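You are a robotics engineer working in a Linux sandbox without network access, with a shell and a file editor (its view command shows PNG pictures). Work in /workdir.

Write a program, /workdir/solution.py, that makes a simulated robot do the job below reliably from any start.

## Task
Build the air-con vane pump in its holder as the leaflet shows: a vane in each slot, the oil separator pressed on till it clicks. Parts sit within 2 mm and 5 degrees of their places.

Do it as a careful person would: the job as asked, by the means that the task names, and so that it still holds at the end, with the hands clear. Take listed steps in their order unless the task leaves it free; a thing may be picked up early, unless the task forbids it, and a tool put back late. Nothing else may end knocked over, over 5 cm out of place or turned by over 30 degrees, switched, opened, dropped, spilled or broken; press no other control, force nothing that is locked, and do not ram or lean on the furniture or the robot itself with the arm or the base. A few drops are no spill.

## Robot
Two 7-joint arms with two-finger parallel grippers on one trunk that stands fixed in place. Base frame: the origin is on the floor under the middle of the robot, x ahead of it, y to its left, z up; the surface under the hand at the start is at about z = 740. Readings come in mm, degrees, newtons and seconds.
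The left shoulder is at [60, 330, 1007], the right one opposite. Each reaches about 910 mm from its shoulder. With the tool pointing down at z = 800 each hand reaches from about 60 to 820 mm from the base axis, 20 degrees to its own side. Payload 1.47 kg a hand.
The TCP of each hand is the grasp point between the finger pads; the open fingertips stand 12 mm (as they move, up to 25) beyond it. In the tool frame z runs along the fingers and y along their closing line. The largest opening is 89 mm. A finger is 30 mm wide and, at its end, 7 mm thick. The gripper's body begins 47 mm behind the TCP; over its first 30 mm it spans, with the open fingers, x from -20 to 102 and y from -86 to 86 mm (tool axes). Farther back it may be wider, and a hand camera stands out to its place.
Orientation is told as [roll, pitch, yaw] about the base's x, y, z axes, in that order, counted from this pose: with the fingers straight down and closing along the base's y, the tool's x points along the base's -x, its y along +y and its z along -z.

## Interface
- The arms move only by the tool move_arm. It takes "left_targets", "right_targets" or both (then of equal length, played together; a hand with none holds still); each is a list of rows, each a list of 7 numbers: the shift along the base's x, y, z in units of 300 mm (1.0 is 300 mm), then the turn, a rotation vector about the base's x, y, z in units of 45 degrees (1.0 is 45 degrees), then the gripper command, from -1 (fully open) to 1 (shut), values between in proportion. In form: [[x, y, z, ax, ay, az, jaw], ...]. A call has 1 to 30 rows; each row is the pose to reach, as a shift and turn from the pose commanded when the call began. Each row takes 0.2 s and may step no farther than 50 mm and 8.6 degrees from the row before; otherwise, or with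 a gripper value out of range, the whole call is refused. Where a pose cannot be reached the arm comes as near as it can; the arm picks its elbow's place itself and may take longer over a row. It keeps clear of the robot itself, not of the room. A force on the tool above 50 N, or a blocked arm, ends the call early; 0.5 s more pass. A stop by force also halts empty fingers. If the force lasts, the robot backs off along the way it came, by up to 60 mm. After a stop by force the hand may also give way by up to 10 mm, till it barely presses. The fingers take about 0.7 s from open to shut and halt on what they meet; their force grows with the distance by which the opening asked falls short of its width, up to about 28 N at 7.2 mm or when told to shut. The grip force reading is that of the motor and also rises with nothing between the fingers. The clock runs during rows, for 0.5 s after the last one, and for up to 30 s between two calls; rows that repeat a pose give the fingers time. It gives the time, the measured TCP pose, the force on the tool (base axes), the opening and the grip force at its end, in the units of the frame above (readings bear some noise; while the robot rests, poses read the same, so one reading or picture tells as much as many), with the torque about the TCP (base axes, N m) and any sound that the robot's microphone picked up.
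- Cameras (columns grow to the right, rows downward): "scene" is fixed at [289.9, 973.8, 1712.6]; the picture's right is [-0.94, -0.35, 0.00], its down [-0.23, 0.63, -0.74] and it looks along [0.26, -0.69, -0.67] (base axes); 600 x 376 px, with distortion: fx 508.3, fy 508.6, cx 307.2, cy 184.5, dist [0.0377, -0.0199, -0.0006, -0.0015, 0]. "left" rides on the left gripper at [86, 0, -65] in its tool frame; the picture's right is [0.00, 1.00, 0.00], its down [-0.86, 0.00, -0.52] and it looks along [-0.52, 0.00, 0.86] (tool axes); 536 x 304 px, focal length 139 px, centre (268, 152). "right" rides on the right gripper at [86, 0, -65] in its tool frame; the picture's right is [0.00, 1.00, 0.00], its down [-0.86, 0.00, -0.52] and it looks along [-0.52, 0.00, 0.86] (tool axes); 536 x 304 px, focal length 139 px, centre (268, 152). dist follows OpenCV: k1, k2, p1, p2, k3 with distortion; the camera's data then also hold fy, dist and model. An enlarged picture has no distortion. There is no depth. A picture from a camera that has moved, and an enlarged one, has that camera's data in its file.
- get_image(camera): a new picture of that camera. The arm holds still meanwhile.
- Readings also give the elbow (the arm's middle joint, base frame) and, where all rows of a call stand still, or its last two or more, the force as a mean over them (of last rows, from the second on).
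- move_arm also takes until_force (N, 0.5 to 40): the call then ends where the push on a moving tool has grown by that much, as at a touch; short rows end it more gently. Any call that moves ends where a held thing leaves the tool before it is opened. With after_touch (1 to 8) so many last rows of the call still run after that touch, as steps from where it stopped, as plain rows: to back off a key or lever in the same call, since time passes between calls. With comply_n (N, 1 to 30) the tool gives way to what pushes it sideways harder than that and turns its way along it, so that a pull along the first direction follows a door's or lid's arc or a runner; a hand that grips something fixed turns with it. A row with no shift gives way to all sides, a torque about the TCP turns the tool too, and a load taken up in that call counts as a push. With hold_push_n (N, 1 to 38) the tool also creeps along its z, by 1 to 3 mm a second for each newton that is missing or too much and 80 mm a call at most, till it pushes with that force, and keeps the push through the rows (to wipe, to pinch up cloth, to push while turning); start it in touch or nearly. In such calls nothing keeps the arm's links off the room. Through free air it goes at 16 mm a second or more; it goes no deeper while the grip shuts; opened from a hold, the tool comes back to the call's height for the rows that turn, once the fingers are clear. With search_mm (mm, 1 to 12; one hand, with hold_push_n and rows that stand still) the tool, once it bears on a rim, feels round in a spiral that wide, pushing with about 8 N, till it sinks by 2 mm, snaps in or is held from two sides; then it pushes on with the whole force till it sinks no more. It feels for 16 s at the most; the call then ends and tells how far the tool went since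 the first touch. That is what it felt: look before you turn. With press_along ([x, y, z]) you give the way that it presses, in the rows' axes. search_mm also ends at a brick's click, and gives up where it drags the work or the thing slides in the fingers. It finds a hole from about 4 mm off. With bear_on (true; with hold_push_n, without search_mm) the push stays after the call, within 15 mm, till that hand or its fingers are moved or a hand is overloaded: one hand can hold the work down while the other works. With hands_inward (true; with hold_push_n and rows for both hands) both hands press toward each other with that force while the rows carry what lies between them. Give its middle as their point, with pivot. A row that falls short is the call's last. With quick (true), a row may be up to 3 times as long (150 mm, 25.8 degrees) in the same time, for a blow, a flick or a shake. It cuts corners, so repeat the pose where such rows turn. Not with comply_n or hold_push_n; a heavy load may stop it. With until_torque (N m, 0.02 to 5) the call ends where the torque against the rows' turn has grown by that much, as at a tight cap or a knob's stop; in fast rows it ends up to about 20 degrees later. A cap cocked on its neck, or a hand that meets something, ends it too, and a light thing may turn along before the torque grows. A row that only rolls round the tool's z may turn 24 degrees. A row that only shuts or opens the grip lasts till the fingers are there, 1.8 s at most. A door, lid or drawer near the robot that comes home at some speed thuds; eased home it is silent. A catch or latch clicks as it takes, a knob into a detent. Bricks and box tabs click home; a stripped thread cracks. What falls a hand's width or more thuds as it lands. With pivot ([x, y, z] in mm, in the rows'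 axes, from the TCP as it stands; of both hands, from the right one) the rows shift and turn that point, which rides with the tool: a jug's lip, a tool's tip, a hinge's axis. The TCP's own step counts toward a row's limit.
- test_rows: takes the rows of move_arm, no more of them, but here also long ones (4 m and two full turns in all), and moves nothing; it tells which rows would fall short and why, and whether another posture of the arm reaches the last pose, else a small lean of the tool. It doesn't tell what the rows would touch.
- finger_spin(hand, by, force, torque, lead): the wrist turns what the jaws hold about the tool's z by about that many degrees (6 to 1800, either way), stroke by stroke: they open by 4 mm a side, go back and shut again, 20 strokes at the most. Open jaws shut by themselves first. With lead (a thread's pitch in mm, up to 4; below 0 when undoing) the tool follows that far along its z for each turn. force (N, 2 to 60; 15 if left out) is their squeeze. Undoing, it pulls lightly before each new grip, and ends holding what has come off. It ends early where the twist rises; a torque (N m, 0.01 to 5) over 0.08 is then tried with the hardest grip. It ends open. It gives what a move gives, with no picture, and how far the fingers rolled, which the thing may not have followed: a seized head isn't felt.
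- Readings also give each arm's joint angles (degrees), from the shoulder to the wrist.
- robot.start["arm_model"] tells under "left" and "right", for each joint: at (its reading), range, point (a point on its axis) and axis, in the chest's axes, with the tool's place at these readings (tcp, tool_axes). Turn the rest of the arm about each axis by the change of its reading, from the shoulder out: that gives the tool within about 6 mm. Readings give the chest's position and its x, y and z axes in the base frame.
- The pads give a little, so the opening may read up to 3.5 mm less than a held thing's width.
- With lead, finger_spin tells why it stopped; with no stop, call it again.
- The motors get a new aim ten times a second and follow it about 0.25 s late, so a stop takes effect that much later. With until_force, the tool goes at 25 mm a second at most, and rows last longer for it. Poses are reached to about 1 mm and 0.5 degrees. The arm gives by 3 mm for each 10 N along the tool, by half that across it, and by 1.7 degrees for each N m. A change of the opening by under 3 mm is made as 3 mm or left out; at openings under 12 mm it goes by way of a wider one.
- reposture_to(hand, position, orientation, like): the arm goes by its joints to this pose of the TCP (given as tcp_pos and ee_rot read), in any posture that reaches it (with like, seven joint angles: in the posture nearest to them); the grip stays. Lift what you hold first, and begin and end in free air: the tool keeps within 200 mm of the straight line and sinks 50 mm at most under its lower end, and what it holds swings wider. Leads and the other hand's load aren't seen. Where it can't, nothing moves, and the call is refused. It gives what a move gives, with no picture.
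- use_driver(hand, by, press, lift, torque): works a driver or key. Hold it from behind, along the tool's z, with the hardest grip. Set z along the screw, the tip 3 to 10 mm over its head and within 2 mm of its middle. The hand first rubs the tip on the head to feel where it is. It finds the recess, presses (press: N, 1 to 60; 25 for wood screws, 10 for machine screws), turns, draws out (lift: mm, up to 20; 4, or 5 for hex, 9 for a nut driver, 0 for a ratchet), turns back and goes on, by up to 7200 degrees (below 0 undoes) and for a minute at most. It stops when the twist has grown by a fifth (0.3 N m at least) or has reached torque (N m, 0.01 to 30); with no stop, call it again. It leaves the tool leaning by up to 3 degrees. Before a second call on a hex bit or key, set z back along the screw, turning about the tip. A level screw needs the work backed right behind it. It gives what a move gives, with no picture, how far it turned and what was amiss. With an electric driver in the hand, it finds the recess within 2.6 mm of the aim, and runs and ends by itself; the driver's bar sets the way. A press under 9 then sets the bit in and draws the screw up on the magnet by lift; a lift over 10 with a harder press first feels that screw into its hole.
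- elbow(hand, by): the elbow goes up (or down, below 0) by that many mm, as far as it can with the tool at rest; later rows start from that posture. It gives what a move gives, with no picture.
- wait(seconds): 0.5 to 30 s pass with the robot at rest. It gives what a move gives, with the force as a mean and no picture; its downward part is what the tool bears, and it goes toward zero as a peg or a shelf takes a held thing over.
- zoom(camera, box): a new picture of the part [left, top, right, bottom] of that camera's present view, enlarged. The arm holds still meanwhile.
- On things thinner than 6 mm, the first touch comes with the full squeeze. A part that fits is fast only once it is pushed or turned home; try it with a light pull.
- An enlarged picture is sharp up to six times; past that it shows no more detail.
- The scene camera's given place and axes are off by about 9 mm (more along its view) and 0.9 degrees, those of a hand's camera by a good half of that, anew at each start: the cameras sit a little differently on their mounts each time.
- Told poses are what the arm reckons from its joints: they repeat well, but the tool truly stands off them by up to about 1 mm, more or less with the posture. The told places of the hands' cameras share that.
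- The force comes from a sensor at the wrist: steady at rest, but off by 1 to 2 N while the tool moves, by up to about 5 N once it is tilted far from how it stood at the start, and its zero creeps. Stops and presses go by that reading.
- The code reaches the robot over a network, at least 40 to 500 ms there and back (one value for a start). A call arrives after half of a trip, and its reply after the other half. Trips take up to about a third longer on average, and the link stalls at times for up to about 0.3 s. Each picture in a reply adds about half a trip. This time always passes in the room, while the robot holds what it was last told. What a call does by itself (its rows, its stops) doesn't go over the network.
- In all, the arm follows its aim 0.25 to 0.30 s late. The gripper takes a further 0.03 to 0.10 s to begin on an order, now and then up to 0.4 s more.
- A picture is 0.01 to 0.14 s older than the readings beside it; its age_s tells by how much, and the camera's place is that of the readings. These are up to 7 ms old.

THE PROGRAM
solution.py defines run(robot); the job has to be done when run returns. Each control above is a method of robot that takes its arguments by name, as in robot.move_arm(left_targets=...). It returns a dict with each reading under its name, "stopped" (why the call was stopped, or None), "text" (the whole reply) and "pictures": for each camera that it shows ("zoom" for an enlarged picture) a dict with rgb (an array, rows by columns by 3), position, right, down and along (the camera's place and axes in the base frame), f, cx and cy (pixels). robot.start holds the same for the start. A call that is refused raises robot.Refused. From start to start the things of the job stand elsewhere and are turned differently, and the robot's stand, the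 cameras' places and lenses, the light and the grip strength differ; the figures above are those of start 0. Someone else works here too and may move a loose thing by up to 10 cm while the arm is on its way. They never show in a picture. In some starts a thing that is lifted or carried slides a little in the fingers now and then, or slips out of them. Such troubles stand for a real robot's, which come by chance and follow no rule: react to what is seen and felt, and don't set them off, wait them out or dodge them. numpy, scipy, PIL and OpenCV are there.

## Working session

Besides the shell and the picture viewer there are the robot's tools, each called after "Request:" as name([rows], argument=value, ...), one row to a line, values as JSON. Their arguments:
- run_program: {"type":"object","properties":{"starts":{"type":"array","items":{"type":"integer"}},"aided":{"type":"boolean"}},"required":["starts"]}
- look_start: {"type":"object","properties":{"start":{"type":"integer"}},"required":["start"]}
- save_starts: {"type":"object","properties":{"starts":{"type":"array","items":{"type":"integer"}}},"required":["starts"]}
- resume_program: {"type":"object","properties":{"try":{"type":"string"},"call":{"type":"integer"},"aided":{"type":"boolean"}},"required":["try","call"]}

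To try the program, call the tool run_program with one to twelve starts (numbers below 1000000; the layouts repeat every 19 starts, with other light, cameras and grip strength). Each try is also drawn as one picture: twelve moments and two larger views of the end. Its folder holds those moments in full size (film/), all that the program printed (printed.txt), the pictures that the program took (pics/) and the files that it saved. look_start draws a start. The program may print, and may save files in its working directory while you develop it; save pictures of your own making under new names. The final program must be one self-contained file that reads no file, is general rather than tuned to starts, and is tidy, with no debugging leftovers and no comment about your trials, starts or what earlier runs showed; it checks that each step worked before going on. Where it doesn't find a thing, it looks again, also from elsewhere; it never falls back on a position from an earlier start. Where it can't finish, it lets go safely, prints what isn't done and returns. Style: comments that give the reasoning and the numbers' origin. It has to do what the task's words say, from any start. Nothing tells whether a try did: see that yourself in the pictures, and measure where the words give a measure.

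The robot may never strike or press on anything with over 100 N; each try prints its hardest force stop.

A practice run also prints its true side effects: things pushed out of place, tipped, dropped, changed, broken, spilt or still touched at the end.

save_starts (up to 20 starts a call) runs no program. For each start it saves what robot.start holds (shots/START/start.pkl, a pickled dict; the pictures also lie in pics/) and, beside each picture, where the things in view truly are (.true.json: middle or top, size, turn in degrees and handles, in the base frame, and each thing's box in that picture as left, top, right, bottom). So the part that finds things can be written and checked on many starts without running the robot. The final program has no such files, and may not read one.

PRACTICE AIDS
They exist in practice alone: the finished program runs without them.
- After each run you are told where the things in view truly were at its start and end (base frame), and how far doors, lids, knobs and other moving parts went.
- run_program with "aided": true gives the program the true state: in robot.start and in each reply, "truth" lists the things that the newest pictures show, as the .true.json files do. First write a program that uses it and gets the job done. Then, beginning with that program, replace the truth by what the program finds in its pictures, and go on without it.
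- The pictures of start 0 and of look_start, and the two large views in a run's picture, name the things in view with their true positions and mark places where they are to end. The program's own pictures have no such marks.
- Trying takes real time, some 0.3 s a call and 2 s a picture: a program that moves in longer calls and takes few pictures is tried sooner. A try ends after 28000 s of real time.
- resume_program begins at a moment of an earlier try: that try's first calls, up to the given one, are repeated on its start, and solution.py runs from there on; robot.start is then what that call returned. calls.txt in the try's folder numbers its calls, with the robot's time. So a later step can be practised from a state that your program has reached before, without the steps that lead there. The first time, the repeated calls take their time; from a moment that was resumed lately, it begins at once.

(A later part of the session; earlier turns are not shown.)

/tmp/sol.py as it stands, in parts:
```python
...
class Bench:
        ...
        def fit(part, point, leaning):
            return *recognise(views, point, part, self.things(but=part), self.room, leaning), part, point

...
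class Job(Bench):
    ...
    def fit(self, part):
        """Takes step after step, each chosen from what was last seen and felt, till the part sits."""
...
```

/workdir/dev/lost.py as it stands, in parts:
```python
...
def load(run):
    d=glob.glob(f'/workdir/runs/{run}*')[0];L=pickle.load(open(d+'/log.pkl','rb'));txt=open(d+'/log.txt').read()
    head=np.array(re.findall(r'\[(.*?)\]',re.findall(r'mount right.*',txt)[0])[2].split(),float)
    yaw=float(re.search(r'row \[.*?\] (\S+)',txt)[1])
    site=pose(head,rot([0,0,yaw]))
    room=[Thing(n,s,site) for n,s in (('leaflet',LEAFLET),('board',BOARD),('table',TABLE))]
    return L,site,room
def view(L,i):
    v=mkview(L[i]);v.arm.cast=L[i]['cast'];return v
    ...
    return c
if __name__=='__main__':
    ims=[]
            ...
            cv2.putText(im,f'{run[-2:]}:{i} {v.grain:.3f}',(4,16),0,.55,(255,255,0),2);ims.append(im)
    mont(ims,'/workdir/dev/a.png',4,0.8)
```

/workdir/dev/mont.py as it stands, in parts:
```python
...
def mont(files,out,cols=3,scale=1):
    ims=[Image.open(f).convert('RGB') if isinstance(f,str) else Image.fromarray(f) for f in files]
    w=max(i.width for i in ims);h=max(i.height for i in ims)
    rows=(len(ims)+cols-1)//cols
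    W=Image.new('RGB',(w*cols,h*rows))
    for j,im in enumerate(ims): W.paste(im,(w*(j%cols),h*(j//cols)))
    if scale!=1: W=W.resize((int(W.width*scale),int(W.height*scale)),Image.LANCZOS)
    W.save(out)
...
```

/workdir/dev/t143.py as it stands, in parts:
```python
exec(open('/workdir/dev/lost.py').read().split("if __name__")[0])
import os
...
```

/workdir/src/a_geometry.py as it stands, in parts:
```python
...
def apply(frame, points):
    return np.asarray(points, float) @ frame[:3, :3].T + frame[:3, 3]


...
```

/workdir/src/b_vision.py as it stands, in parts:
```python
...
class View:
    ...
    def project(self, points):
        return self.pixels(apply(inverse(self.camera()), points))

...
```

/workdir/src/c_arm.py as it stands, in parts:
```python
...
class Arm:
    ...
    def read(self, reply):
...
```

View /workdir/start0/pics/000_scene.png

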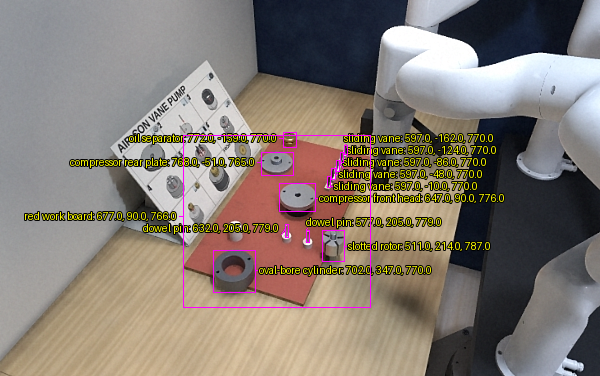

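```bash
cd /workdir && ls runs/037_start172 | head -20; grep -E "TROUBLE|plan vane|inward|dropped|down |slid" runs/037_start172/log.txt | cut -c1-160 | sed -n 1,70p
```

```text
calls.txt
film
film.png
joints.txt
log.pkl
log.txt
pics
printed.txt
solution.py
truth.pkl
[265s c118 v36] down [ 0.48 -0.66  5.51  0.56 -0.11 -0.02] [ 0.4 -0.4 -0.8] short 5.51
[369s c186 v42] down [ 1.21 -0.43  7.58  0.12 -0.29  0.25] [ 1.5 -0.5 -0.2] short 7.58
[487s c256 v49] down [ 0.27 -0.48 -0.22 -0.03 -0.15  0.11] [ 0.3 -0.4 -0.3] short -0.22
[543s c290 v54] down [-0.03 -0.71  1.03  0.1  -0.17  0.22] [-0.6 -1.7  2.6] short 1.03
[550s c295 v55] plan vane 1 left [-2.56  0.   50.6 ] 8.00 24 4
[589s c320 v58] down [-0.44  0.52 20.11 -0.28  0.01 -0.13] [ 0.1 -0.6  0.5] short 0.11
[590s c321 v58] inward -2.30
[592s c323 v58] dropped 0.00
[597s c326 v58] plan vane 2 left [ 7.5   0.   48.75] 0.00 16 4
[624s c340 v59] TROUBLE the vane 2 has slipped out of the fingers
[740s c371 v65] TROUBLE no hand can take the vane 2 as it lies
[756s c383 v68] plan vane 2 right [ 0.   23.61 32.5 ] 90.00 0 15
[865s c422 v73] slid [-0.12  0.22 -1.25 -0.3  -0.73 -0.  ]
[876s c430 v74] down [-0.23 -0.38 18.35  0.03  0.05 -0.04] [-0.2 -0.4  0.6] short 0.35
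[878s c431 v74] inward -0.25
[879s c432 v74] inward -2.13
[881s c434 v74] dropped 0.00
[886s c437 v74] plan vane 3 left [10.94  0.   50.6 ] 8.00 16 4
[907s c449 v75] TROUBLE the vane 3 has slipped out of the fingers
[992s c476 v81] plan vane 3 left [10.94 -0.   50.6 ] 8.00 16 4
[1060s c499 v84] down [-0.18  0.51 16.17 -0.13  0.13  0.11] [ 0.3 -0.4  0.4] short 0.17
[1061s c500 v84] inward -0.56
[1062s c501 v84] inward -1.90
[1064s c503 v84] dropped 0.00
[1069s c506 v84] plan vane 4 right [-6.82  0.   51.93] 16.00 24 4
[1113s c531 v87] down [ 0.12 -0.47 23.93  0.13  0.12 -0.32] [0.  0.6 0. ] short -0.07
[1114s c532 v87] inward -1.49
[1117s c534 v87] dropped 0.00
[1122s c537 v87] plan vane 5 right [-8.62  0.   52.94] 32.00 22 4
[1166s c560 v90] slid [-1.12 -0.01 -0.63 -0.13  0.34 -0.  ]
[1177s c568 v91] down [ 0.32  0.23 24.91  0.16 -0.32 -0.08] [0.9 0.9 0.3] short 0.91
[1178s c569 v91] inward -0.20
[1179s c570 v91] inward -2.09
[1182s c572 v91] dropped 0.00
[1227s c594 v93] TROUBLE the rear plate has slipped out of the fingers
[1263s c616 v97] TROUBLE the rear plate has slipped out of the fingers
[1322s c651 v103] down [ 0.12  0.1  15.23 -0.03 -0.23  0.24] [-0.6 -1.  -1.2] short 15.23
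[1324s c652 v103] down [ 0.02 -0.5  -0.27  0.36 -0.26  0.2 ] [-1.3 -1.   3.8] short -0.27
[1388s c687 v109] down [ 0.06 -0.27  1.59  0.26  0.11 -0.14] [-1.  -0.5  4.5] short 1.59
[1389s c688 v109] down [ 0.06 -0.17  1.59  0.26  0.11 -0.14] [-0.6 -0.2  4.2] short 1.59
[1390s c689 v109] down [ 0.06 -0.17  1.59  0.26  0.11 -0.14] [-1.1 -0.3  4.1] short 1.59
```

```bash
cd /workdir && grep -E " pump \[" runs/037_start172/log.txt | sed -n 11,24p | cut -c1-40 | tr '\n' ' '; cat > dev/t145.py <<'EOF'
exec(open('/workdir/dev/lost.py').read().split("if __name__")[0])
ims=[]
for run,idx in [(a.split(':')[0],map(int,a.split(':')[1].split(','))) for a in sys.argv[1:]]:
  L,site,room=load(run)
  for i in idx:
    v=view(L,i);fit=[f for f in L[i]['fits'] if f['before'][0][0]=='HEAD'][0];head=fit['after']
    t=np.linspace(-36,36,396);X,Y=np.meshgrid(t,-t)
    px=v.project(apply(head,np.dstack([X,Y,0*X+36]))).astype(np.float32)
    im=cv2.remap(v.rgb,px[...,0],px[...,1],cv2.INTER_CUBIC)
    im=(255*(im/255.)**0.5).astype(np.uint8);cv2.putText(im,f'{run[-3:]}:{i}',(4,16),0,.55,(255,255,0),2);ims.append(im)
mont(ims,'/workdir/dev/a.png',4,1)
EOF
python3 dev/t145.py 037_start172:58,74,84,87,91,103 036_start165:$(grep -E " pump \[" runs/036_start165/log.txt | sed -n 17,18p | sed -E 's/.* v([0-9]+)\].*/\1/' | paste -sd,)
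```

```text
[536s c286 v54] pump [-0.29  0.51 -0.    [550s c295 v55] pump [-0.22 -0.08  0.06  [583s c316 v58] pump [-0.26 -0.1   0.15  [871s c426 v74] pump [ 0.2  -0.15  0.    [1054s c495 v84] pump [ 0.44 -0.02 -0.1  [1108s c527 v87] pump [-0.77 -0.01  0.08 [1172s c564 v91] pump [ 0.39 -0.51 -0.12 [1315s c646 v103] pump [ 0.37  0.43 -0.0 [1330s c657 v104] pump [-0.03  0.09  0.  [1333s c659 v105] pump [ 0.04 -0.02  0.0 [1382s c683 v109] pump [-0.   -0.11 -0.0 [1406s c697 v110] pump [ 0.05  0.19 -0.0 
```

View /workdir/dev/a.png

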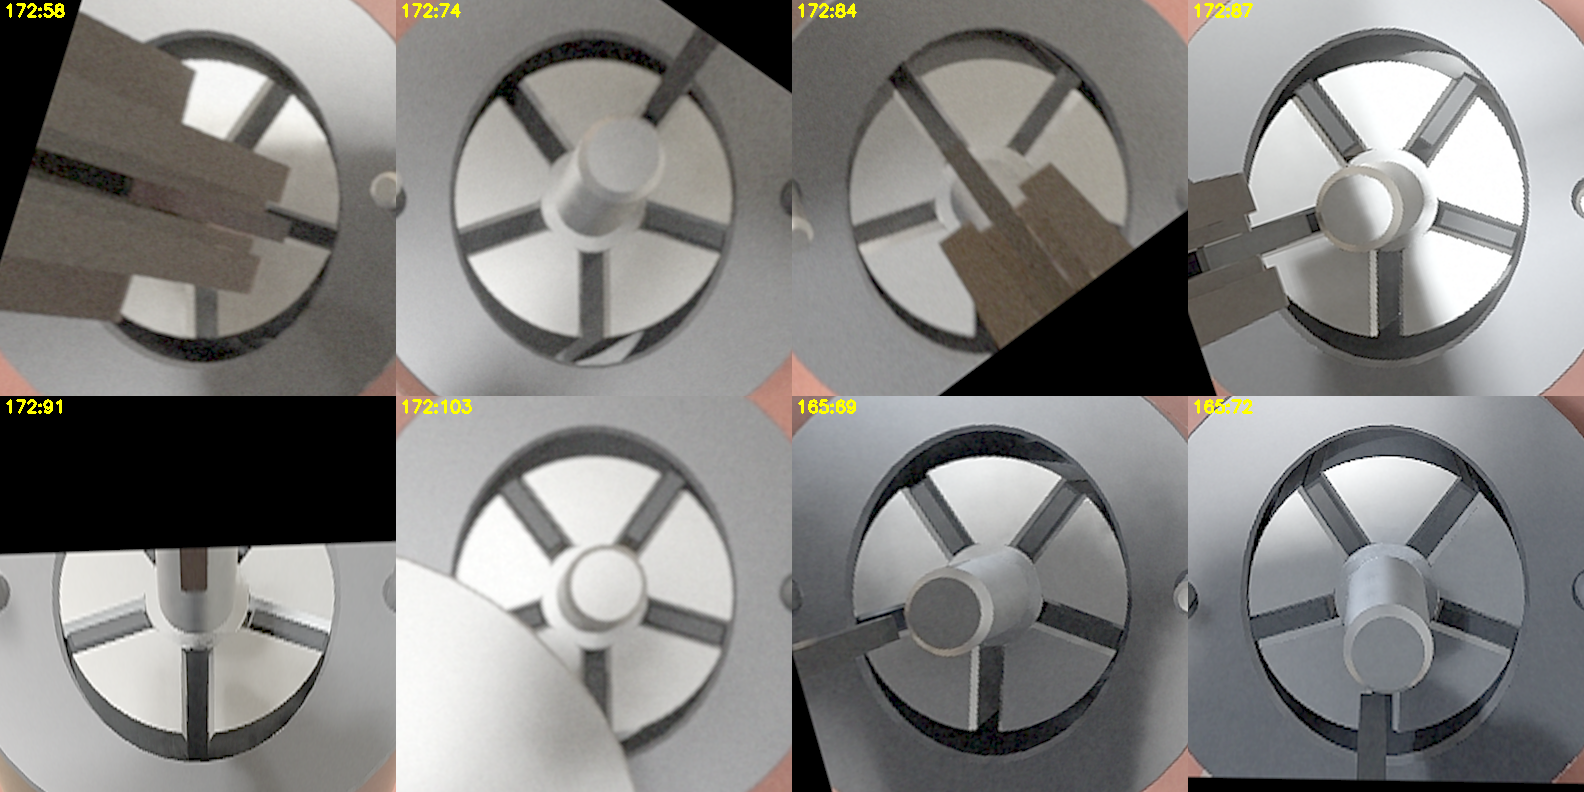

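```bash
cd /workdir; wc -l src/*.py; cat src/g_job.py
```

```text
   371 src/a_geometry.py
   275 src/b_vision.py
   273 src/c_arm.py
   238 src/d_find.py
   333 src/e_plan.py
   404 src/f_bench.py
   558 src/g_job.py
  2452 total


# ------------------------------------------------------------------------------------------------
# The job
# ------------------------------------------------------------------------------------------------

# Heights of the parts' undersides over the head's top, and how far above that each first engages.
PLACES = {PIN: (-9, 9), CYLINDER: (0, 45), ROTOR: (-40, 40), VANE: (0, 36), PLATE: (36, 18), SEPARATOR: (48, 14)}
# Within this height over its place a part is past all rims and may be let go. The press fits grip
# before they are home: a pin from 6.6 mm on, the separator in its last 2 mm.
GUIDED = {PIN: 8.0, CYLINDER: 30.0, ROTOR: 30.0, VANE: 1.5, PLATE: 7.0, SEPARATOR: 4.5}
# A part that looks this much too high isn't home.
PROUD = {CYLINDER: 2.5, ROTOR: 2.5, VANE: 6.0, PLATE: 2.0}
PRESSABLE = (PIN, PLATE, SEPARATOR)
# How often a part is tried, and how often it is looked for in vain, before it is given up.
ATTEMPTS, SEARCHES = 20, 3
# Where a part that meets a rim is tried next: shifts along the tool's x and y, and a turn. The
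# steps are about as large as the arm's own error, which the chamfers then take up.
PECKS = [(0, 0, 0), (1.3, 0, 0), (-1.3, 0, 0), (0, 1, 0), (0, -1, 0), (0, 0, 2.5), (0, 0, -2.5)]


class Job(Bench):
    def place_of(self, part):
        frame = self.head.pose @ pose([0, 0, PLACES[part.shape][0]])
        if part.shape is PIN:
            return frame @ pose([*PIN_HOLES[self.pins.index(part)], 0])
        if part.shape is ROTOR:
            # One slot points along the bore's long axis, as in the leaflet.
            return frame @ spun(-90)
        if part.shape is VANE:
            # Against the slot's inner end a vane is 17 mm from the axis; the bore leaves it 1.4 mm or more.
            return self.rotor.pose @ spun(SLOT_ANGLES[self.vanes.index(part)]) @ pose([17.8, 0, 40])
        return frame

    def goals(self, part):
        """The poses in which the part counts as in its place."""
        period = 180 if part.shape is VANE else part.shape.period or 15
        return [self.place_of(part) @ spun(angle) for angle in range(0, 360, period)]

    def offset(self, part):
        """How far the part's underside is beside its place, and how far over it."""
        x, y, z = apply(inverse(self.place_of(part)), part.pose[:3, 3])
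        return np.hypot(x, y), z

    def in_pump(self, part):
        """Whether the part needs no new grip: it is in its place, or a press will bring it there."""
        beside, over = self.offset(part)
        limits = GUIDED if part.shape in PRESSABLE else PROUD
        return beside < 3 and over < limits[part.shape] and tilt_of(part.pose) < 6

    def planner(self, part):
        return Planner(self.arms, part, self.obstacles(), self.level(), self.failed)

    # Taking

    def fetch(self, part):
        """Gets the part into a hand. Gives that hand, and whether it came by way of the other one."""
        if part not in self.in_holders:
            self.look_at(part)
        planner, plan = self.planner(part), None
        if tilt_of(part.pose) < (35 if part.shape in SIDE_GRIPS else 70):
            # A part that no grasp brings to its place is taken anyway, and then set down nearer.
            plan = planner.for_upright(self.goals(part)) or planner.for_upright([part.pose])
        elif part.shape in SIDE_GRIPS:
            plan = planner.for_lying()
        if plan is None:
            if part not in self.in_holders:
                self.drag(part)
            raise Trouble(f"no hand can take the {part.name} as it lies")
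        note("plan", part.name, plan.arm.side, plan.grasp[:3, 3], 180 - tilt_of(plan.grasp), plan.early, plan.width)
        tool = part.pose @ plan.grasp
        try:
            self.take(part, plan)
            return (self.hand_over(plan.arm), True) if plan.goal is None else (plan.arm, False)
        except Trouble:
            self.failed.append((plan.arm, tool))
            raise

    def drag(self, part):
        """Draws a lying part that the fingers don't get round into the open, under their shut tips."""
        found = self.planner(part).for_dragging()
        if found is None:
            return
        arm, tool, shift = found
        note("drag", arm.side, 180 - tilt_of(tool), shift)
        self.engage(arm)
        arm.open_to(0)
        # The fingers come in by the way that they go out, as the part may lie under the head's rim.
        back = skimming(tool)
        outside = shifted(tool, shift + back)
        self.travel(arm, outside)
        if arm.straight(shifted(tool, back), step=5, until_force=5):
            arm.straight(shifted(tool, -0.4 * back), step=4, until_force=3)
        note("on it", difference(arm.tool, tool))
        if abs(arm.tool[2, 3] - tool[2, 3]) < 2.8:
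            arm.straight(shifted(arm.aim, shift), step=3, hold_push_n=4, press_along=[0, 0, -1])
            note("dragged", difference(arm.tool, tool), arm.force)
            arm.aim, part.pose = arm.tool, shifted(part.pose, shift)
        for frame in (shifted(arm.aim, back), outside, raised(outside, HOVER)):
            arm.straight(frame)

    def take(self, part, plan):
        """Looks once more from just over the part, as someone may have moved it; grips and lifts it."""
        arm, lying = plan.arm, plan.goal is None
        self.engage(arm)
        arm.open_to(WIDEST)
        before, middle, tool = part.pose, part.middle(), part.pose @ plan.grasp
        way = way_out(tool) if lying else part.pose[:3, 2]
        for height in np.arange(HOVER, 140, 15):
            hover = shifted(tool, height * way)
            if clearance(gripper(hover, WIDEST), self.obstacles()) > 8:
                break
        self.travel(arm, hover)
        self.measure(part, arm.look(part.points(), 10))
        part.pose = turned_like(part.shape, part.pose, before)
        if length(part.middle() - middle) > 5 or length(difference(part.pose, before)[3:]) > (14 if lying else 6):
            raise Trouble(f"the {part.name} has moved")
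        arm.open_to(opening(plan.width))
        if lying:
            # The picture gives place and heading; the height is felt, as a thin part leaves no room for error.
            turn = wrapped(bearing(part.pose[:3, 2]) - bearing(before[:3, 2]))
            tool = nudged(tool, np.r_[(part.middle() - middle) * [1, 1, 0], turn * UP], apply(inverse(tool), middle))
            arm.straight(shifted(tool, (22 + plan.width / 2) * way))
            arm.straight(shifted(tool, -2 * way), step=4, until_force=3)
            if arm.tool[2, 3] > tool[2, 3] + 3:
                raise Trouble(f"the fingers met something on their way to the {part.name}")
            self.grip(arm, part, inverse(arm.tool) @ part.pose, plan.width)
        else:
            self.close_in(part, plan)
        self.in_holders.discard(part)
        arm.straight(shifted(arm.aim, 20 * way), step=5)
        note("lifted", arm.gap, arm.force)
        arm.check_grip()

    def close_in(self, part, plan):
        """Brings the fingers in along the part's axis, and grips."""
        arm, tool = plan.arm, part.pose @ plan.grasp
        arm.straight(part.pose @ raised(plan.grasp, 25))
        if not arm.straight(tool, step=5, until_force=5):
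            raise Trouble(f"the fingers met something on their way to the {part.name}")
        arm.settle(tool)
        self.grip(arm, part, inverse(plan.grasp), plan.width)

    def grip(self, arm, part, grasp, width):
        """Shuts the fingers; the opening tells whether they have the part."""
        arm.open_to(0)
        arm.rest()
        note("gripped", part.name, arm.gap, width, arm.force)
        # The pads give, so the opening reads up to 3.5 mm under the width.
        if not max(width - 3.6, 2) < arm.gap < width + 3:
            missed = Lost if arm.gap < 2 else Trouble
            arm.open_to(opening(width))
            raise missed(f"the fingers didn't shut on the {part.name}")
        arm.held, arm.grasp, arm.width = part, grasp, arm.gap

    def hand_over(self, giver):
        """Passes a part that was taken lying to the other hand, which takes it as if it stood."""
        part, taker = giver.held, self.other(giver)
        shape = part.shape
        if shape in SMALL and inverse(giver.grasp)[2, 3] > shape.middle[2]:
            giver.grasp, part.pose = end_for_end(shape, giver.grasp), end_for_end(shape, part.pose)
        # Over the free table before the board, where both arms are half stretched.
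        point = np.array([500, 20 + self.site[1, 3] / 2, self.level() + 50])
        found = self.planner(part).for_passing(giver, taker, self.goals(part), point)
        if found is None:
            raise Trouble(f"the {part.name} can't change hands as it is held")
        plan, meeting = found
        note("passing", plan.grasp[:3, 3], 180 - tilt_of(plan.grasp), tilt_of(meeting), 180 - tilt_of(meeting @ inverse(giver.grasp)))
        self.travel(giver, meeting @ inverse(giver.grasp))
        self.engage(taker)
        taker.open_to(WIDEST)
        self.travel(taker, part.pose @ raised(plan.grasp, 110))
        # Two pictures from different distances tell how far off the part is.
        views = [taker.look(part.points(), 16)]
        taker.straight(part.pose @ raised(plan.grasp, 45))
        views.append(taker.look(part.points(), 14))
        before, hand = part.pose, [gripper(giver.tool, giver.gap)]
        # Of a thin part that shows only its edge between the fingers, a slide can't be seen.
        edge_on = shape in SMALL and abs(giver.tool[:3, 1] @ taker.tool[:3, 1]) > 0.7
        self.find_in_fingers(giver, views, hand, play=2.0, freedom=0.1 if edge_on else 1.0)
        part.pose = best_turn(views, shape, part.pose, hand)
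        part.pose, share = refine(views, [part], [1, 1, 1, 2, 2, 2], hand)
        note("offered", (difference(part.pose, before).reshape(2, 3) @ giver.tool[:3, :3]).ravel(), share)
        # The grasp stays as it was planned, whichever way the part turned out to be rolled.
        roll = 0 if shape is VANE else bearing(part.pose[:3, :3].T @ before[:3, 0])
        plan.grasp = spun(roll) @ plan.grasp
        if share < 0.3 or clearance(gripper(part.pose @ plan.grasp, opening(plan.width)), hand) < 0.5:
            raise Trouble(f"the {part.name} has shifted in the fingers")
        taker.open_to(opening(plan.width))
        self.close_in(part, plan)
        giver.held = None
        giver.open_to(opening(giver.width))
        self.back_off(giver, 70)
        self.park(giver)
        taker.check_grip()
        return taker

    def back_off(self, arm, distance):
        arm.straight(shifted(arm.aim, -distance * arm.aim[:3, 2]), step=12)

    def set_down(self, arm):
        """Lays what the hand holds on a free spot of the table, upright if it is held that way."""
        part = arm.held
        upright = tilt_of(arm.grasp) > 115 and tilt_of(part.pose) < 60
        axes = rot(swing(part.pose[:3, 2], UP) if upright else swing(arm.tool[:3, 2], -UP)) @ part.pose[:3, :3]
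        others = self.things(but=part)
        options = []
        for x, y, yaw in itertools.product((-185, -250), range(-200, 201, 50), range(0, 360, 30)):
            spot = apply(self.site, [x, y, TABLE_Z])
            frame = laid_down(part.shape, rot([0, 0, yaw]) @ axes, spot, spot[2])
            tool = frame @ inverse(arm.grasp)
            free = min(length((thing.middle() - spot)[:2]) - thing.shape.size for thing in others)
            # Both hands reach best about 500 mm ahead of the trunk.
            aside = length(spot[:2] - [500, 50 * arm.sign])
            turning = abs(arm.wrist_turn(tool) - arm.joints[6] - 180)
            options.append((arm.strain(tool) + 0.5 * max(100 - free, 0) + 0.03 * (aside + turning), tool))
        tool = min(options, key=lambda option: option[0])[1]
        self.engage(arm)
        self.travel(arm, raised(tool, 15))
        arm.feel(tool[2, 3] - 10, 3 + max(-arm.force[2], 0))
        self.let_go(arm)

    # Carrying

    def find_in_fingers(self, arm, views, others, play=0.5, freedom=1.0):
        """Fits the held part anew. With full freedom it may have slid 12 mm along the pads and pivoted
        30 degrees between them; across them it has only so much play. Gives the confirmed share."""
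        part, axes = arm.held, arm.tool[:3, :3]
        shape, pivot = part.shape, apply(inverse(arm.grasp), [0, 0, fingertip(arm.gap) - 8])
        frames = [nudged(arm.tool @ arm.grasp, np.r_[aside * axes[:, 1], pitch * axes[:, 1]], pivot)
                  for pitch in freedom * np.arange(-30, 31, 3) for aside in ([0] if play < 1 else [-play, 0, play])]
        sigma = [4 * freedom, play, 4 * freedom, 0.3 + play, 6 * freedom, 2 * bool(shape.period) + play * (play > 1)]
        fits = [refine(views, [Thing("", shape, frame)], sigma, others, axes=axes)
                for _, frame in scan(views, shape, frames, 12 * freedom, others, "all", plane=axes.T[::2])[:4]]
        part.pose, share = max(fits, key=lambda fit: fit[1])
        return share

    def check_hold(self, arm, doubt):
        """Measures the part in the fingers."""
        part = arm.held
        view = arm.look(part.points(), 12)
        arm.check_grip()
        shape, expected, axes = part.shape, part.pose, arm.tool[:3, :3]
        others = self.things(but=part)
        kept, share = refine([view], [part], [0.8, 0.5, 0.25, 0.4, 0.5, 2 * bool(shape.period)], others, axes=axes)
        part.pose = kept
        note("in hand", (difference(part.pose, expected).reshape(2, 3) @ axes).ravel(), share, arm.gap, arm.force)
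        if shape in SMALL:
            # The hand's camera lies in the plane in which these slide. It shows whether both ends
            # are still in place; where they have gone takes a view from the side.
            edges = visible_edges(view, part, others)
            edges = edges[np.abs(edges[:, 3:] @ part.pose[:3, :3].T @ axes[:, 1]) > 0.7]
            ends = [confirmed(view, part.pose, edges[(edges[:, 2] > shape.middle[2]) == top]) for top in (False, True)]
            note("ends", np.array(ends))
            if doubt or min(ends) < 0.25 or length(difference(kept, expected)[:3]) > 1.3:
                self.find_in_fingers(arm, [view, self.side_view(arm)], others)
                note("slid", (difference(part.pose, expected).reshape(2, 3) @ axes).ravel())
        else:
            moved_share = self.find_in_fingers(arm, [view], others)
            note("free", (difference(part.pose, expected).reshape(2, 3) @ axes).ravel(), moved_share)
            if moved_share < share + 0.06:
                part.pose = kept
        arm.grasp = inverse(arm.tool) @ part.pose
        # The cylinder hangs beside the fingers, and tips unless they reach 12 mm down its wall.
        if shape is CYLINDER and apply(inverse(arm.grasp), [0, 0, fingertip(arm.gap)])[2] > 36 - 12:
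            raise Trouble("the cylinder has slid down in the fingers")

    def plan_held(self, arm):
        part, turn = arm.held, arm.joints[6] + 180
        plan = self.planner(part).for_held(arm, inverse(arm.grasp), arm.width, self.goals(part), turn, 0.2)[1]
        if plan is None:
            raise Trouble(f"the {part.name} can't be put in as it is held")
        return plan

    def put(self, arm, doubt):
        """Brings the held part over its place and lowers it by feel. Tells whether it went in; if
        not, it is still held. With doubt, its place in the fingers is measured from two sides."""
        part = arm.held
        shape, entry = part.shape, PLACES[part.shape][1]
        plan = self.plan_held(arm)
        hover = raised(plan.goal, entry + 14) @ plan.grasp
        # Beside the pump, the part shows against the board and doesn't hide the pump.
        shifts = ([-75, 0, 0], [-40, 90, 0], [-40, -90, 0], [0, 105, 0], [0, -105, 0], [0, 0, 0])
        asides = [shifted(hover, hover[:3, :3] @ shift * [1, 1, 0] + 15 * UP) for shift in shifts]
        self.travel(arm, max(asides, key=arm.reaches))
        self.check_hold(arm, doubt)
        if shape in (CYLINDER, PLATE):
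            self.see_pump(arm.look(self.head.points(), 25))
        plan = self.plan_held(arm)
        self.travel(arm, raised(plan.goal, entry + 14) @ plan.grasp)
        if shape not in (CYLINDER, PLATE):
            self.see_pump(arm.look(self.head.points(), 14))
        goal = turned_like(shape, self.place_of(part), plan.goal)
        across = (goal @ plan.grasp)[:3, 1]
        for along, aside, turn in PECKS if doubt else PECKS[:1]:
            arm.check_grip()
            tool = nudged(goal, np.r_[along * np.cross(across, -UP) + aside * across, turn * UP]) @ plan.grasp
            arm.settle(raised(tool, entry + 3))
            # The weight that the pump takes over counts as a push.
            weight = max(-arm.force[2], 0)
            for force in (6, 9, 12):
                arm.feel(tool[2, 3] + (plan.early or -3), force + weight)
                short = arm.tool[2, 3] - tool[2, 3] - plan.early
                note("down", difference(arm.tool, tool), arm.force, "short", short)
                # A part that is past the rim may rub a little; one that bears on it isn't forced.
                if shape is PIN or not 1.5 < short < entry - plan.early - 2.5:
                    break
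            arm.check_grip()
            if short < GUIDED[shape] and (shape is not VANE or self.seat_vane(arm) and self.drop_vane(arm)):
                self.let_go(arm)
                part.pose = goal
                return True
            arm.straight(raised(tool, entry + 4), step=8)
        return False

    def seat_vane(self, arm):
        """Slides the vane to the inner end of its slot. That it stops there shows that it is in."""
        before, inward = arm.force, -self.place_of(arm.held)[:3, 0]
        for _ in range(3):
            arm.straight(shifted(arm.aim, 1.2 * inward))
            note("inward", (arm.force - before) @ inward)
            if (before - arm.force) @ inward > 1.3:
                return True
        return False

    def drop_vane(self, arm):
        """Lets the vane slide home. It is as black as its slot, so the fingers feel whether it has
        gone: they then shut on nothing."""
        vane = arm.held
        for _ in range(3):
            arm.held = None
            arm.open_to(opening(arm.width))
            arm.open_to(0)
            note("dropped", arm.gap)
            if arm.gap < 2:
                return True
            arm.held = vane
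            arm.straight(shifted(arm.aim, self.place_of(vane)[:3, 0]))
        return False

    def let_go(self, arm):
        arm.open_to(opening(arm.width))
        arm.held = None
        arm.straight(raised(arm.aim, HOVER), step=12)
        arm.open_to(WIDEST)

    # In the pump

    def inspect(self, arm, part):
        """Looks at a part in the pump, from where the hand is. Tells whether it is home."""
        shape = part.shape
        view = arm.look(np.vstack([part.points(), self.head.points()]), 6)
        self.see_pump(view)
        goal = turned_like(shape, self.place_of(part), part.pose)
        others = self.things(but=part)
        heights = [raised(goal, height) for height in np.arange(0, PLACES[shape][1] + 1, 1.5)]
        part.pose = scan([view], shape, heights, 0, others, "all")[0][1]
        part.pose, share = refine([view], [part], [0.2, 0.2, 1, 0.3, 0.3, 2 * bool(shape.period)], others)
        note("inspect", part.name, difference(part.pose, goal), share)
        if share < 0.35:
            raise Lost(f"the {part.name} isn't in its place")
        return self.offset(part)[1] < PROUD[shape]

    def press_home(self, part):
        """Presses on the part's top with the shut fingertips, as it would slide in a grip. They also
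        feel its height. Gives the hand that did it."""
        shape = part.shape
        top = part.shape.solids[-1].top * UP
        place = apply(self.place_of(part), top)
        found = self.planner(part).for_pressing(place)
        if found is None:
            raise Trouble(f"no hand gets on top of the {part.name}")
        arm, tool = found
        self.engage(arm)
        self.travel(arm, raised(tool, 40))
        self.see_pump(arm.look(self.head.points(), 14))
        tool = shifted(tool, apply(self.place_of(part), top) - place)
        arm.open_to(0)
        arm.settle(raised(tool, PLACES[shape][1] + 4))
        if arm.feel(tool[2, 3] - 5, 3):
            raise Lost(f"the {part.name} isn't under the fingertips")
        heights = [arm.tool[2, 3] - tool[2, 3]]
        note("touch", difference(arm.tool, tool))

        def home():
            heights.append(arm.tool[2, 3] - tool[2, 3])
            if shape is SEPARATOR:
                return self.left.heard_click or self.right.heard_click
            # A pin may stick for a while 3 mm short of its end, which comes after 5.5 to 7.5 mm.
            return heights[-1] < 2.5 and heights[-2] - heights[-1] < 0.4 and heights[0] - heights[-1] > 5.2

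        # The arm knows the height of its fingertips only to 2 mm.
        pressed = arm.press(tool, home) or (shape is not SEPARATOR and heights[-1] < 2.5)
        note("pressed", np.array(heights), pressed)
        arm.straight(raised(tool, 40))
        arm.open_to(WIDEST)
        part.pose = raised(turned_like(shape, self.place_of(part), part.pose), 0 if pressed else heights[-1])
        if not pressed:
            raise Trouble(f"the {part.name} doesn't go home")
        return arm

    def straighten(self, pin):
        """A seated pin can lean by several degrees, and then misses its hole in the cylinder. The
        flat pads set it upright along their closing line, so it is squeezed twice, crosswise.
        The head turns in its round holder under 1 N at the pin, so the fingers shut where the pin
        belongs with the head square on the board: the last squeeze leaves it that way."""
        pin.pose = self.place_of(pin)
        found = self.planner(pin).for_straightening()
        if found is None:
            raise Trouble(f"no hand gets round the {pin.name}")
        arm, both = found
        self.engage(arm)
        for grasp in both:
            self.travel(arm, raised(pin.pose @ grasp, HOVER))
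            arm.open_to(30)
            self.see_pump(arm.look(self.head.points(), 14))
            square = pose(self.head.pose[:3, 3], self.site[:3, :3])
            tool = square @ inverse(self.head.pose) @ self.place_of(pin) @ grasp
            if not arm.straight(tool, step=5, until_force=3):
                raise Trouble(f"the fingers met something on their way to the {pin.name}")
            arm.settle(tool)
            arm.open_to(0)
            arm.rest()
            note("squeezed", arm.gap, arm.force, difference(arm.tool, tool))
            there = arm.gap > 3
            arm.open_to(opening(arm.gap))
            arm.straight(raised(tool, HOVER), step=12)
            if not there:
                raise Trouble(f"the {pin.name} isn't in its hole")
        move_all([self.head, *self.fitted], square)
        pin.pose = self.place_of(pin)
        arm.open_to(WIDEST)

    def check_seat(self, arm, part):
        """A pin is home where it sinks no more, the separator when it has clicked, a vane when it
        has left the fingers; the other parts are looked at."""
        shape = part.shape
        if shape in (PIN, SEPARATOR) or (shape is PLATE and not self.inspect(arm, part)):
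            arm = self.press_home(part)
        if shape is PIN:
            self.straighten(part)
        elif shape in (CYLINDER, ROTOR, PLATE) and not self.inspect(arm, part):
            raise Trouble(f"the {part.name} stands proud")

    # The order of work

    def free_hands(self):
        """Draws empty hands back from the work, then sets down what is still held."""
        for arm in sorted(self.arms, key=lambda arm: bool(arm.held)):
            if arm.held:
                self.set_down(arm)
            elif not arm.parked:
                self.back_off(arm, 30)

    def relocate(self, part):
        """Looks for a part that was lost, and tells whether it is found. It may have fallen into its
        place or back into its holder, where it would be taken for a piece of these."""
        if part.pose is None:
            self.search()
            return part.pose is not None
        last, over_place = part.pose, self.offset(part)[0] < 25
        guesses = [(self.place_of(part), False)] if over_place and part.shape is not VANE else []
        if part in self.holders:
            guesses += [(self.holders[part].pose, in_holder) for in_holder in (False, True)]
        for part.pose, in_holder in guesses:
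            self.in_holders = self.in_holders | {part} if in_holder else self.in_holders - {part}
            try:
                self.look_at(part)
                return True
            except Lost:
                continue
        self.in_holders.discard(part)
        part.pose = None
        # First come the places under its way: where it was last thought to be, and round its holder.
        ends = [last[:3, 3]] + [frame[:3, 3] for frame, in_holder in guesses if in_holder]
        near, far = [], []
        for points in self.hideouts(part):
            beside = min(length((point - end)[:2]) for point in points for end in ends)
            (near if beside < 20 else far).append(partial(self.look_round, part, points))
        for search in (partial(self.search, [last[:3, 3] * [1, 1, 0] + TABLE_HEIGHT * UP]), *near, self.search, *far):
            search()
            if part.pose is not None:
                return True
        # A vane in its slot looks much like the empty slot; a pin is felt for.
        fallen_in = over_place and part.shape in SMALL
        part.pose = self.place_of(part) if fallen_in else last
        return fallen_in

    def fit(self, part):
        """Takes step after step, each chosen from what was last seen and felt, till the part sits."""
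        lost, pushed_pins, self.failed, searches = False, False, [], SEARCHES
        for arm in self.arms:
            arm.heard_click = False
        for self.setbacks in range(ATTEMPTS):
            try:
                if self.setbacks:
                    self.free_hands()
                if (lost or part.pose is None) and not self.relocate(part):
                    searches -= 1
                    if not searches:
                        break
                    raise Lost(f"the {part.name} isn't to be seen")
                lost = False
                if self.in_pump(part):
                    arm = self.go_to_see(part.middle(), 170)
                else:
                    # A cylinder that didn't go on may have pushed the pins aside. They are set upright
                    # again once it is out of the fingers' way.
                    if pushed_pins and self.offset(part)[0] > 130:
                        for pin in self.pins:
                            self.straighten(pin)
                        pushed_pins = False
                    arm, doubt = self.fetch(part)
                    pushed_pins = part is self.cylinder
                    if not (self.put(arm, doubt) or self.put(arm, True)):
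                        raise Trouble(f"the {part.name} doesn't go in")
                self.check_seat(arm, part)
                self.fitted.append(part)
                return
            except (Trouble, self.robot.Refused) as trouble:
                note("TROUBLE", trouble)
                lost |= isinstance(trouble, Lost)
        raise Trouble(f"the {part.name} couldn't be fitted")

    def build(self):
        self.find_board()
        self.head.pose = self.site
        for arm in self.arms:
            self.calibrate(arm)
        self.lay_out()
        self.search()
        for part in self.parts:
            self.fit(part)

    def clear_away(self):
        """Leaves nothing in the hands, and the hands beside the work."""
        for _ in range(3):
            try:
                if any(arm.held for arm in self.arms):
                    self.free_hands()
                for arm in sorted(self.arms, key=lambda arm: arm.parked):
                    self.park(arm)
                return
            except (Trouble, self.robot.Refused) as trouble:
                print(f"Setback: {trouble}.")


def run(robot):
    job = Job(robot)
    try:
        job.build()
    except Exception as trouble:
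        # Whatever ends the work, the hands still have to let go and withdraw.
        note(__import__("traceback").format_exc())
        print(f"Stopped: {trouble}.")
    job.clear_away()
    missing = [part.name for part in job.parts if part not in job.fitted]
    print(f"Not fitted: {', '.join(missing)}." if missing else "The pump is built.")
```

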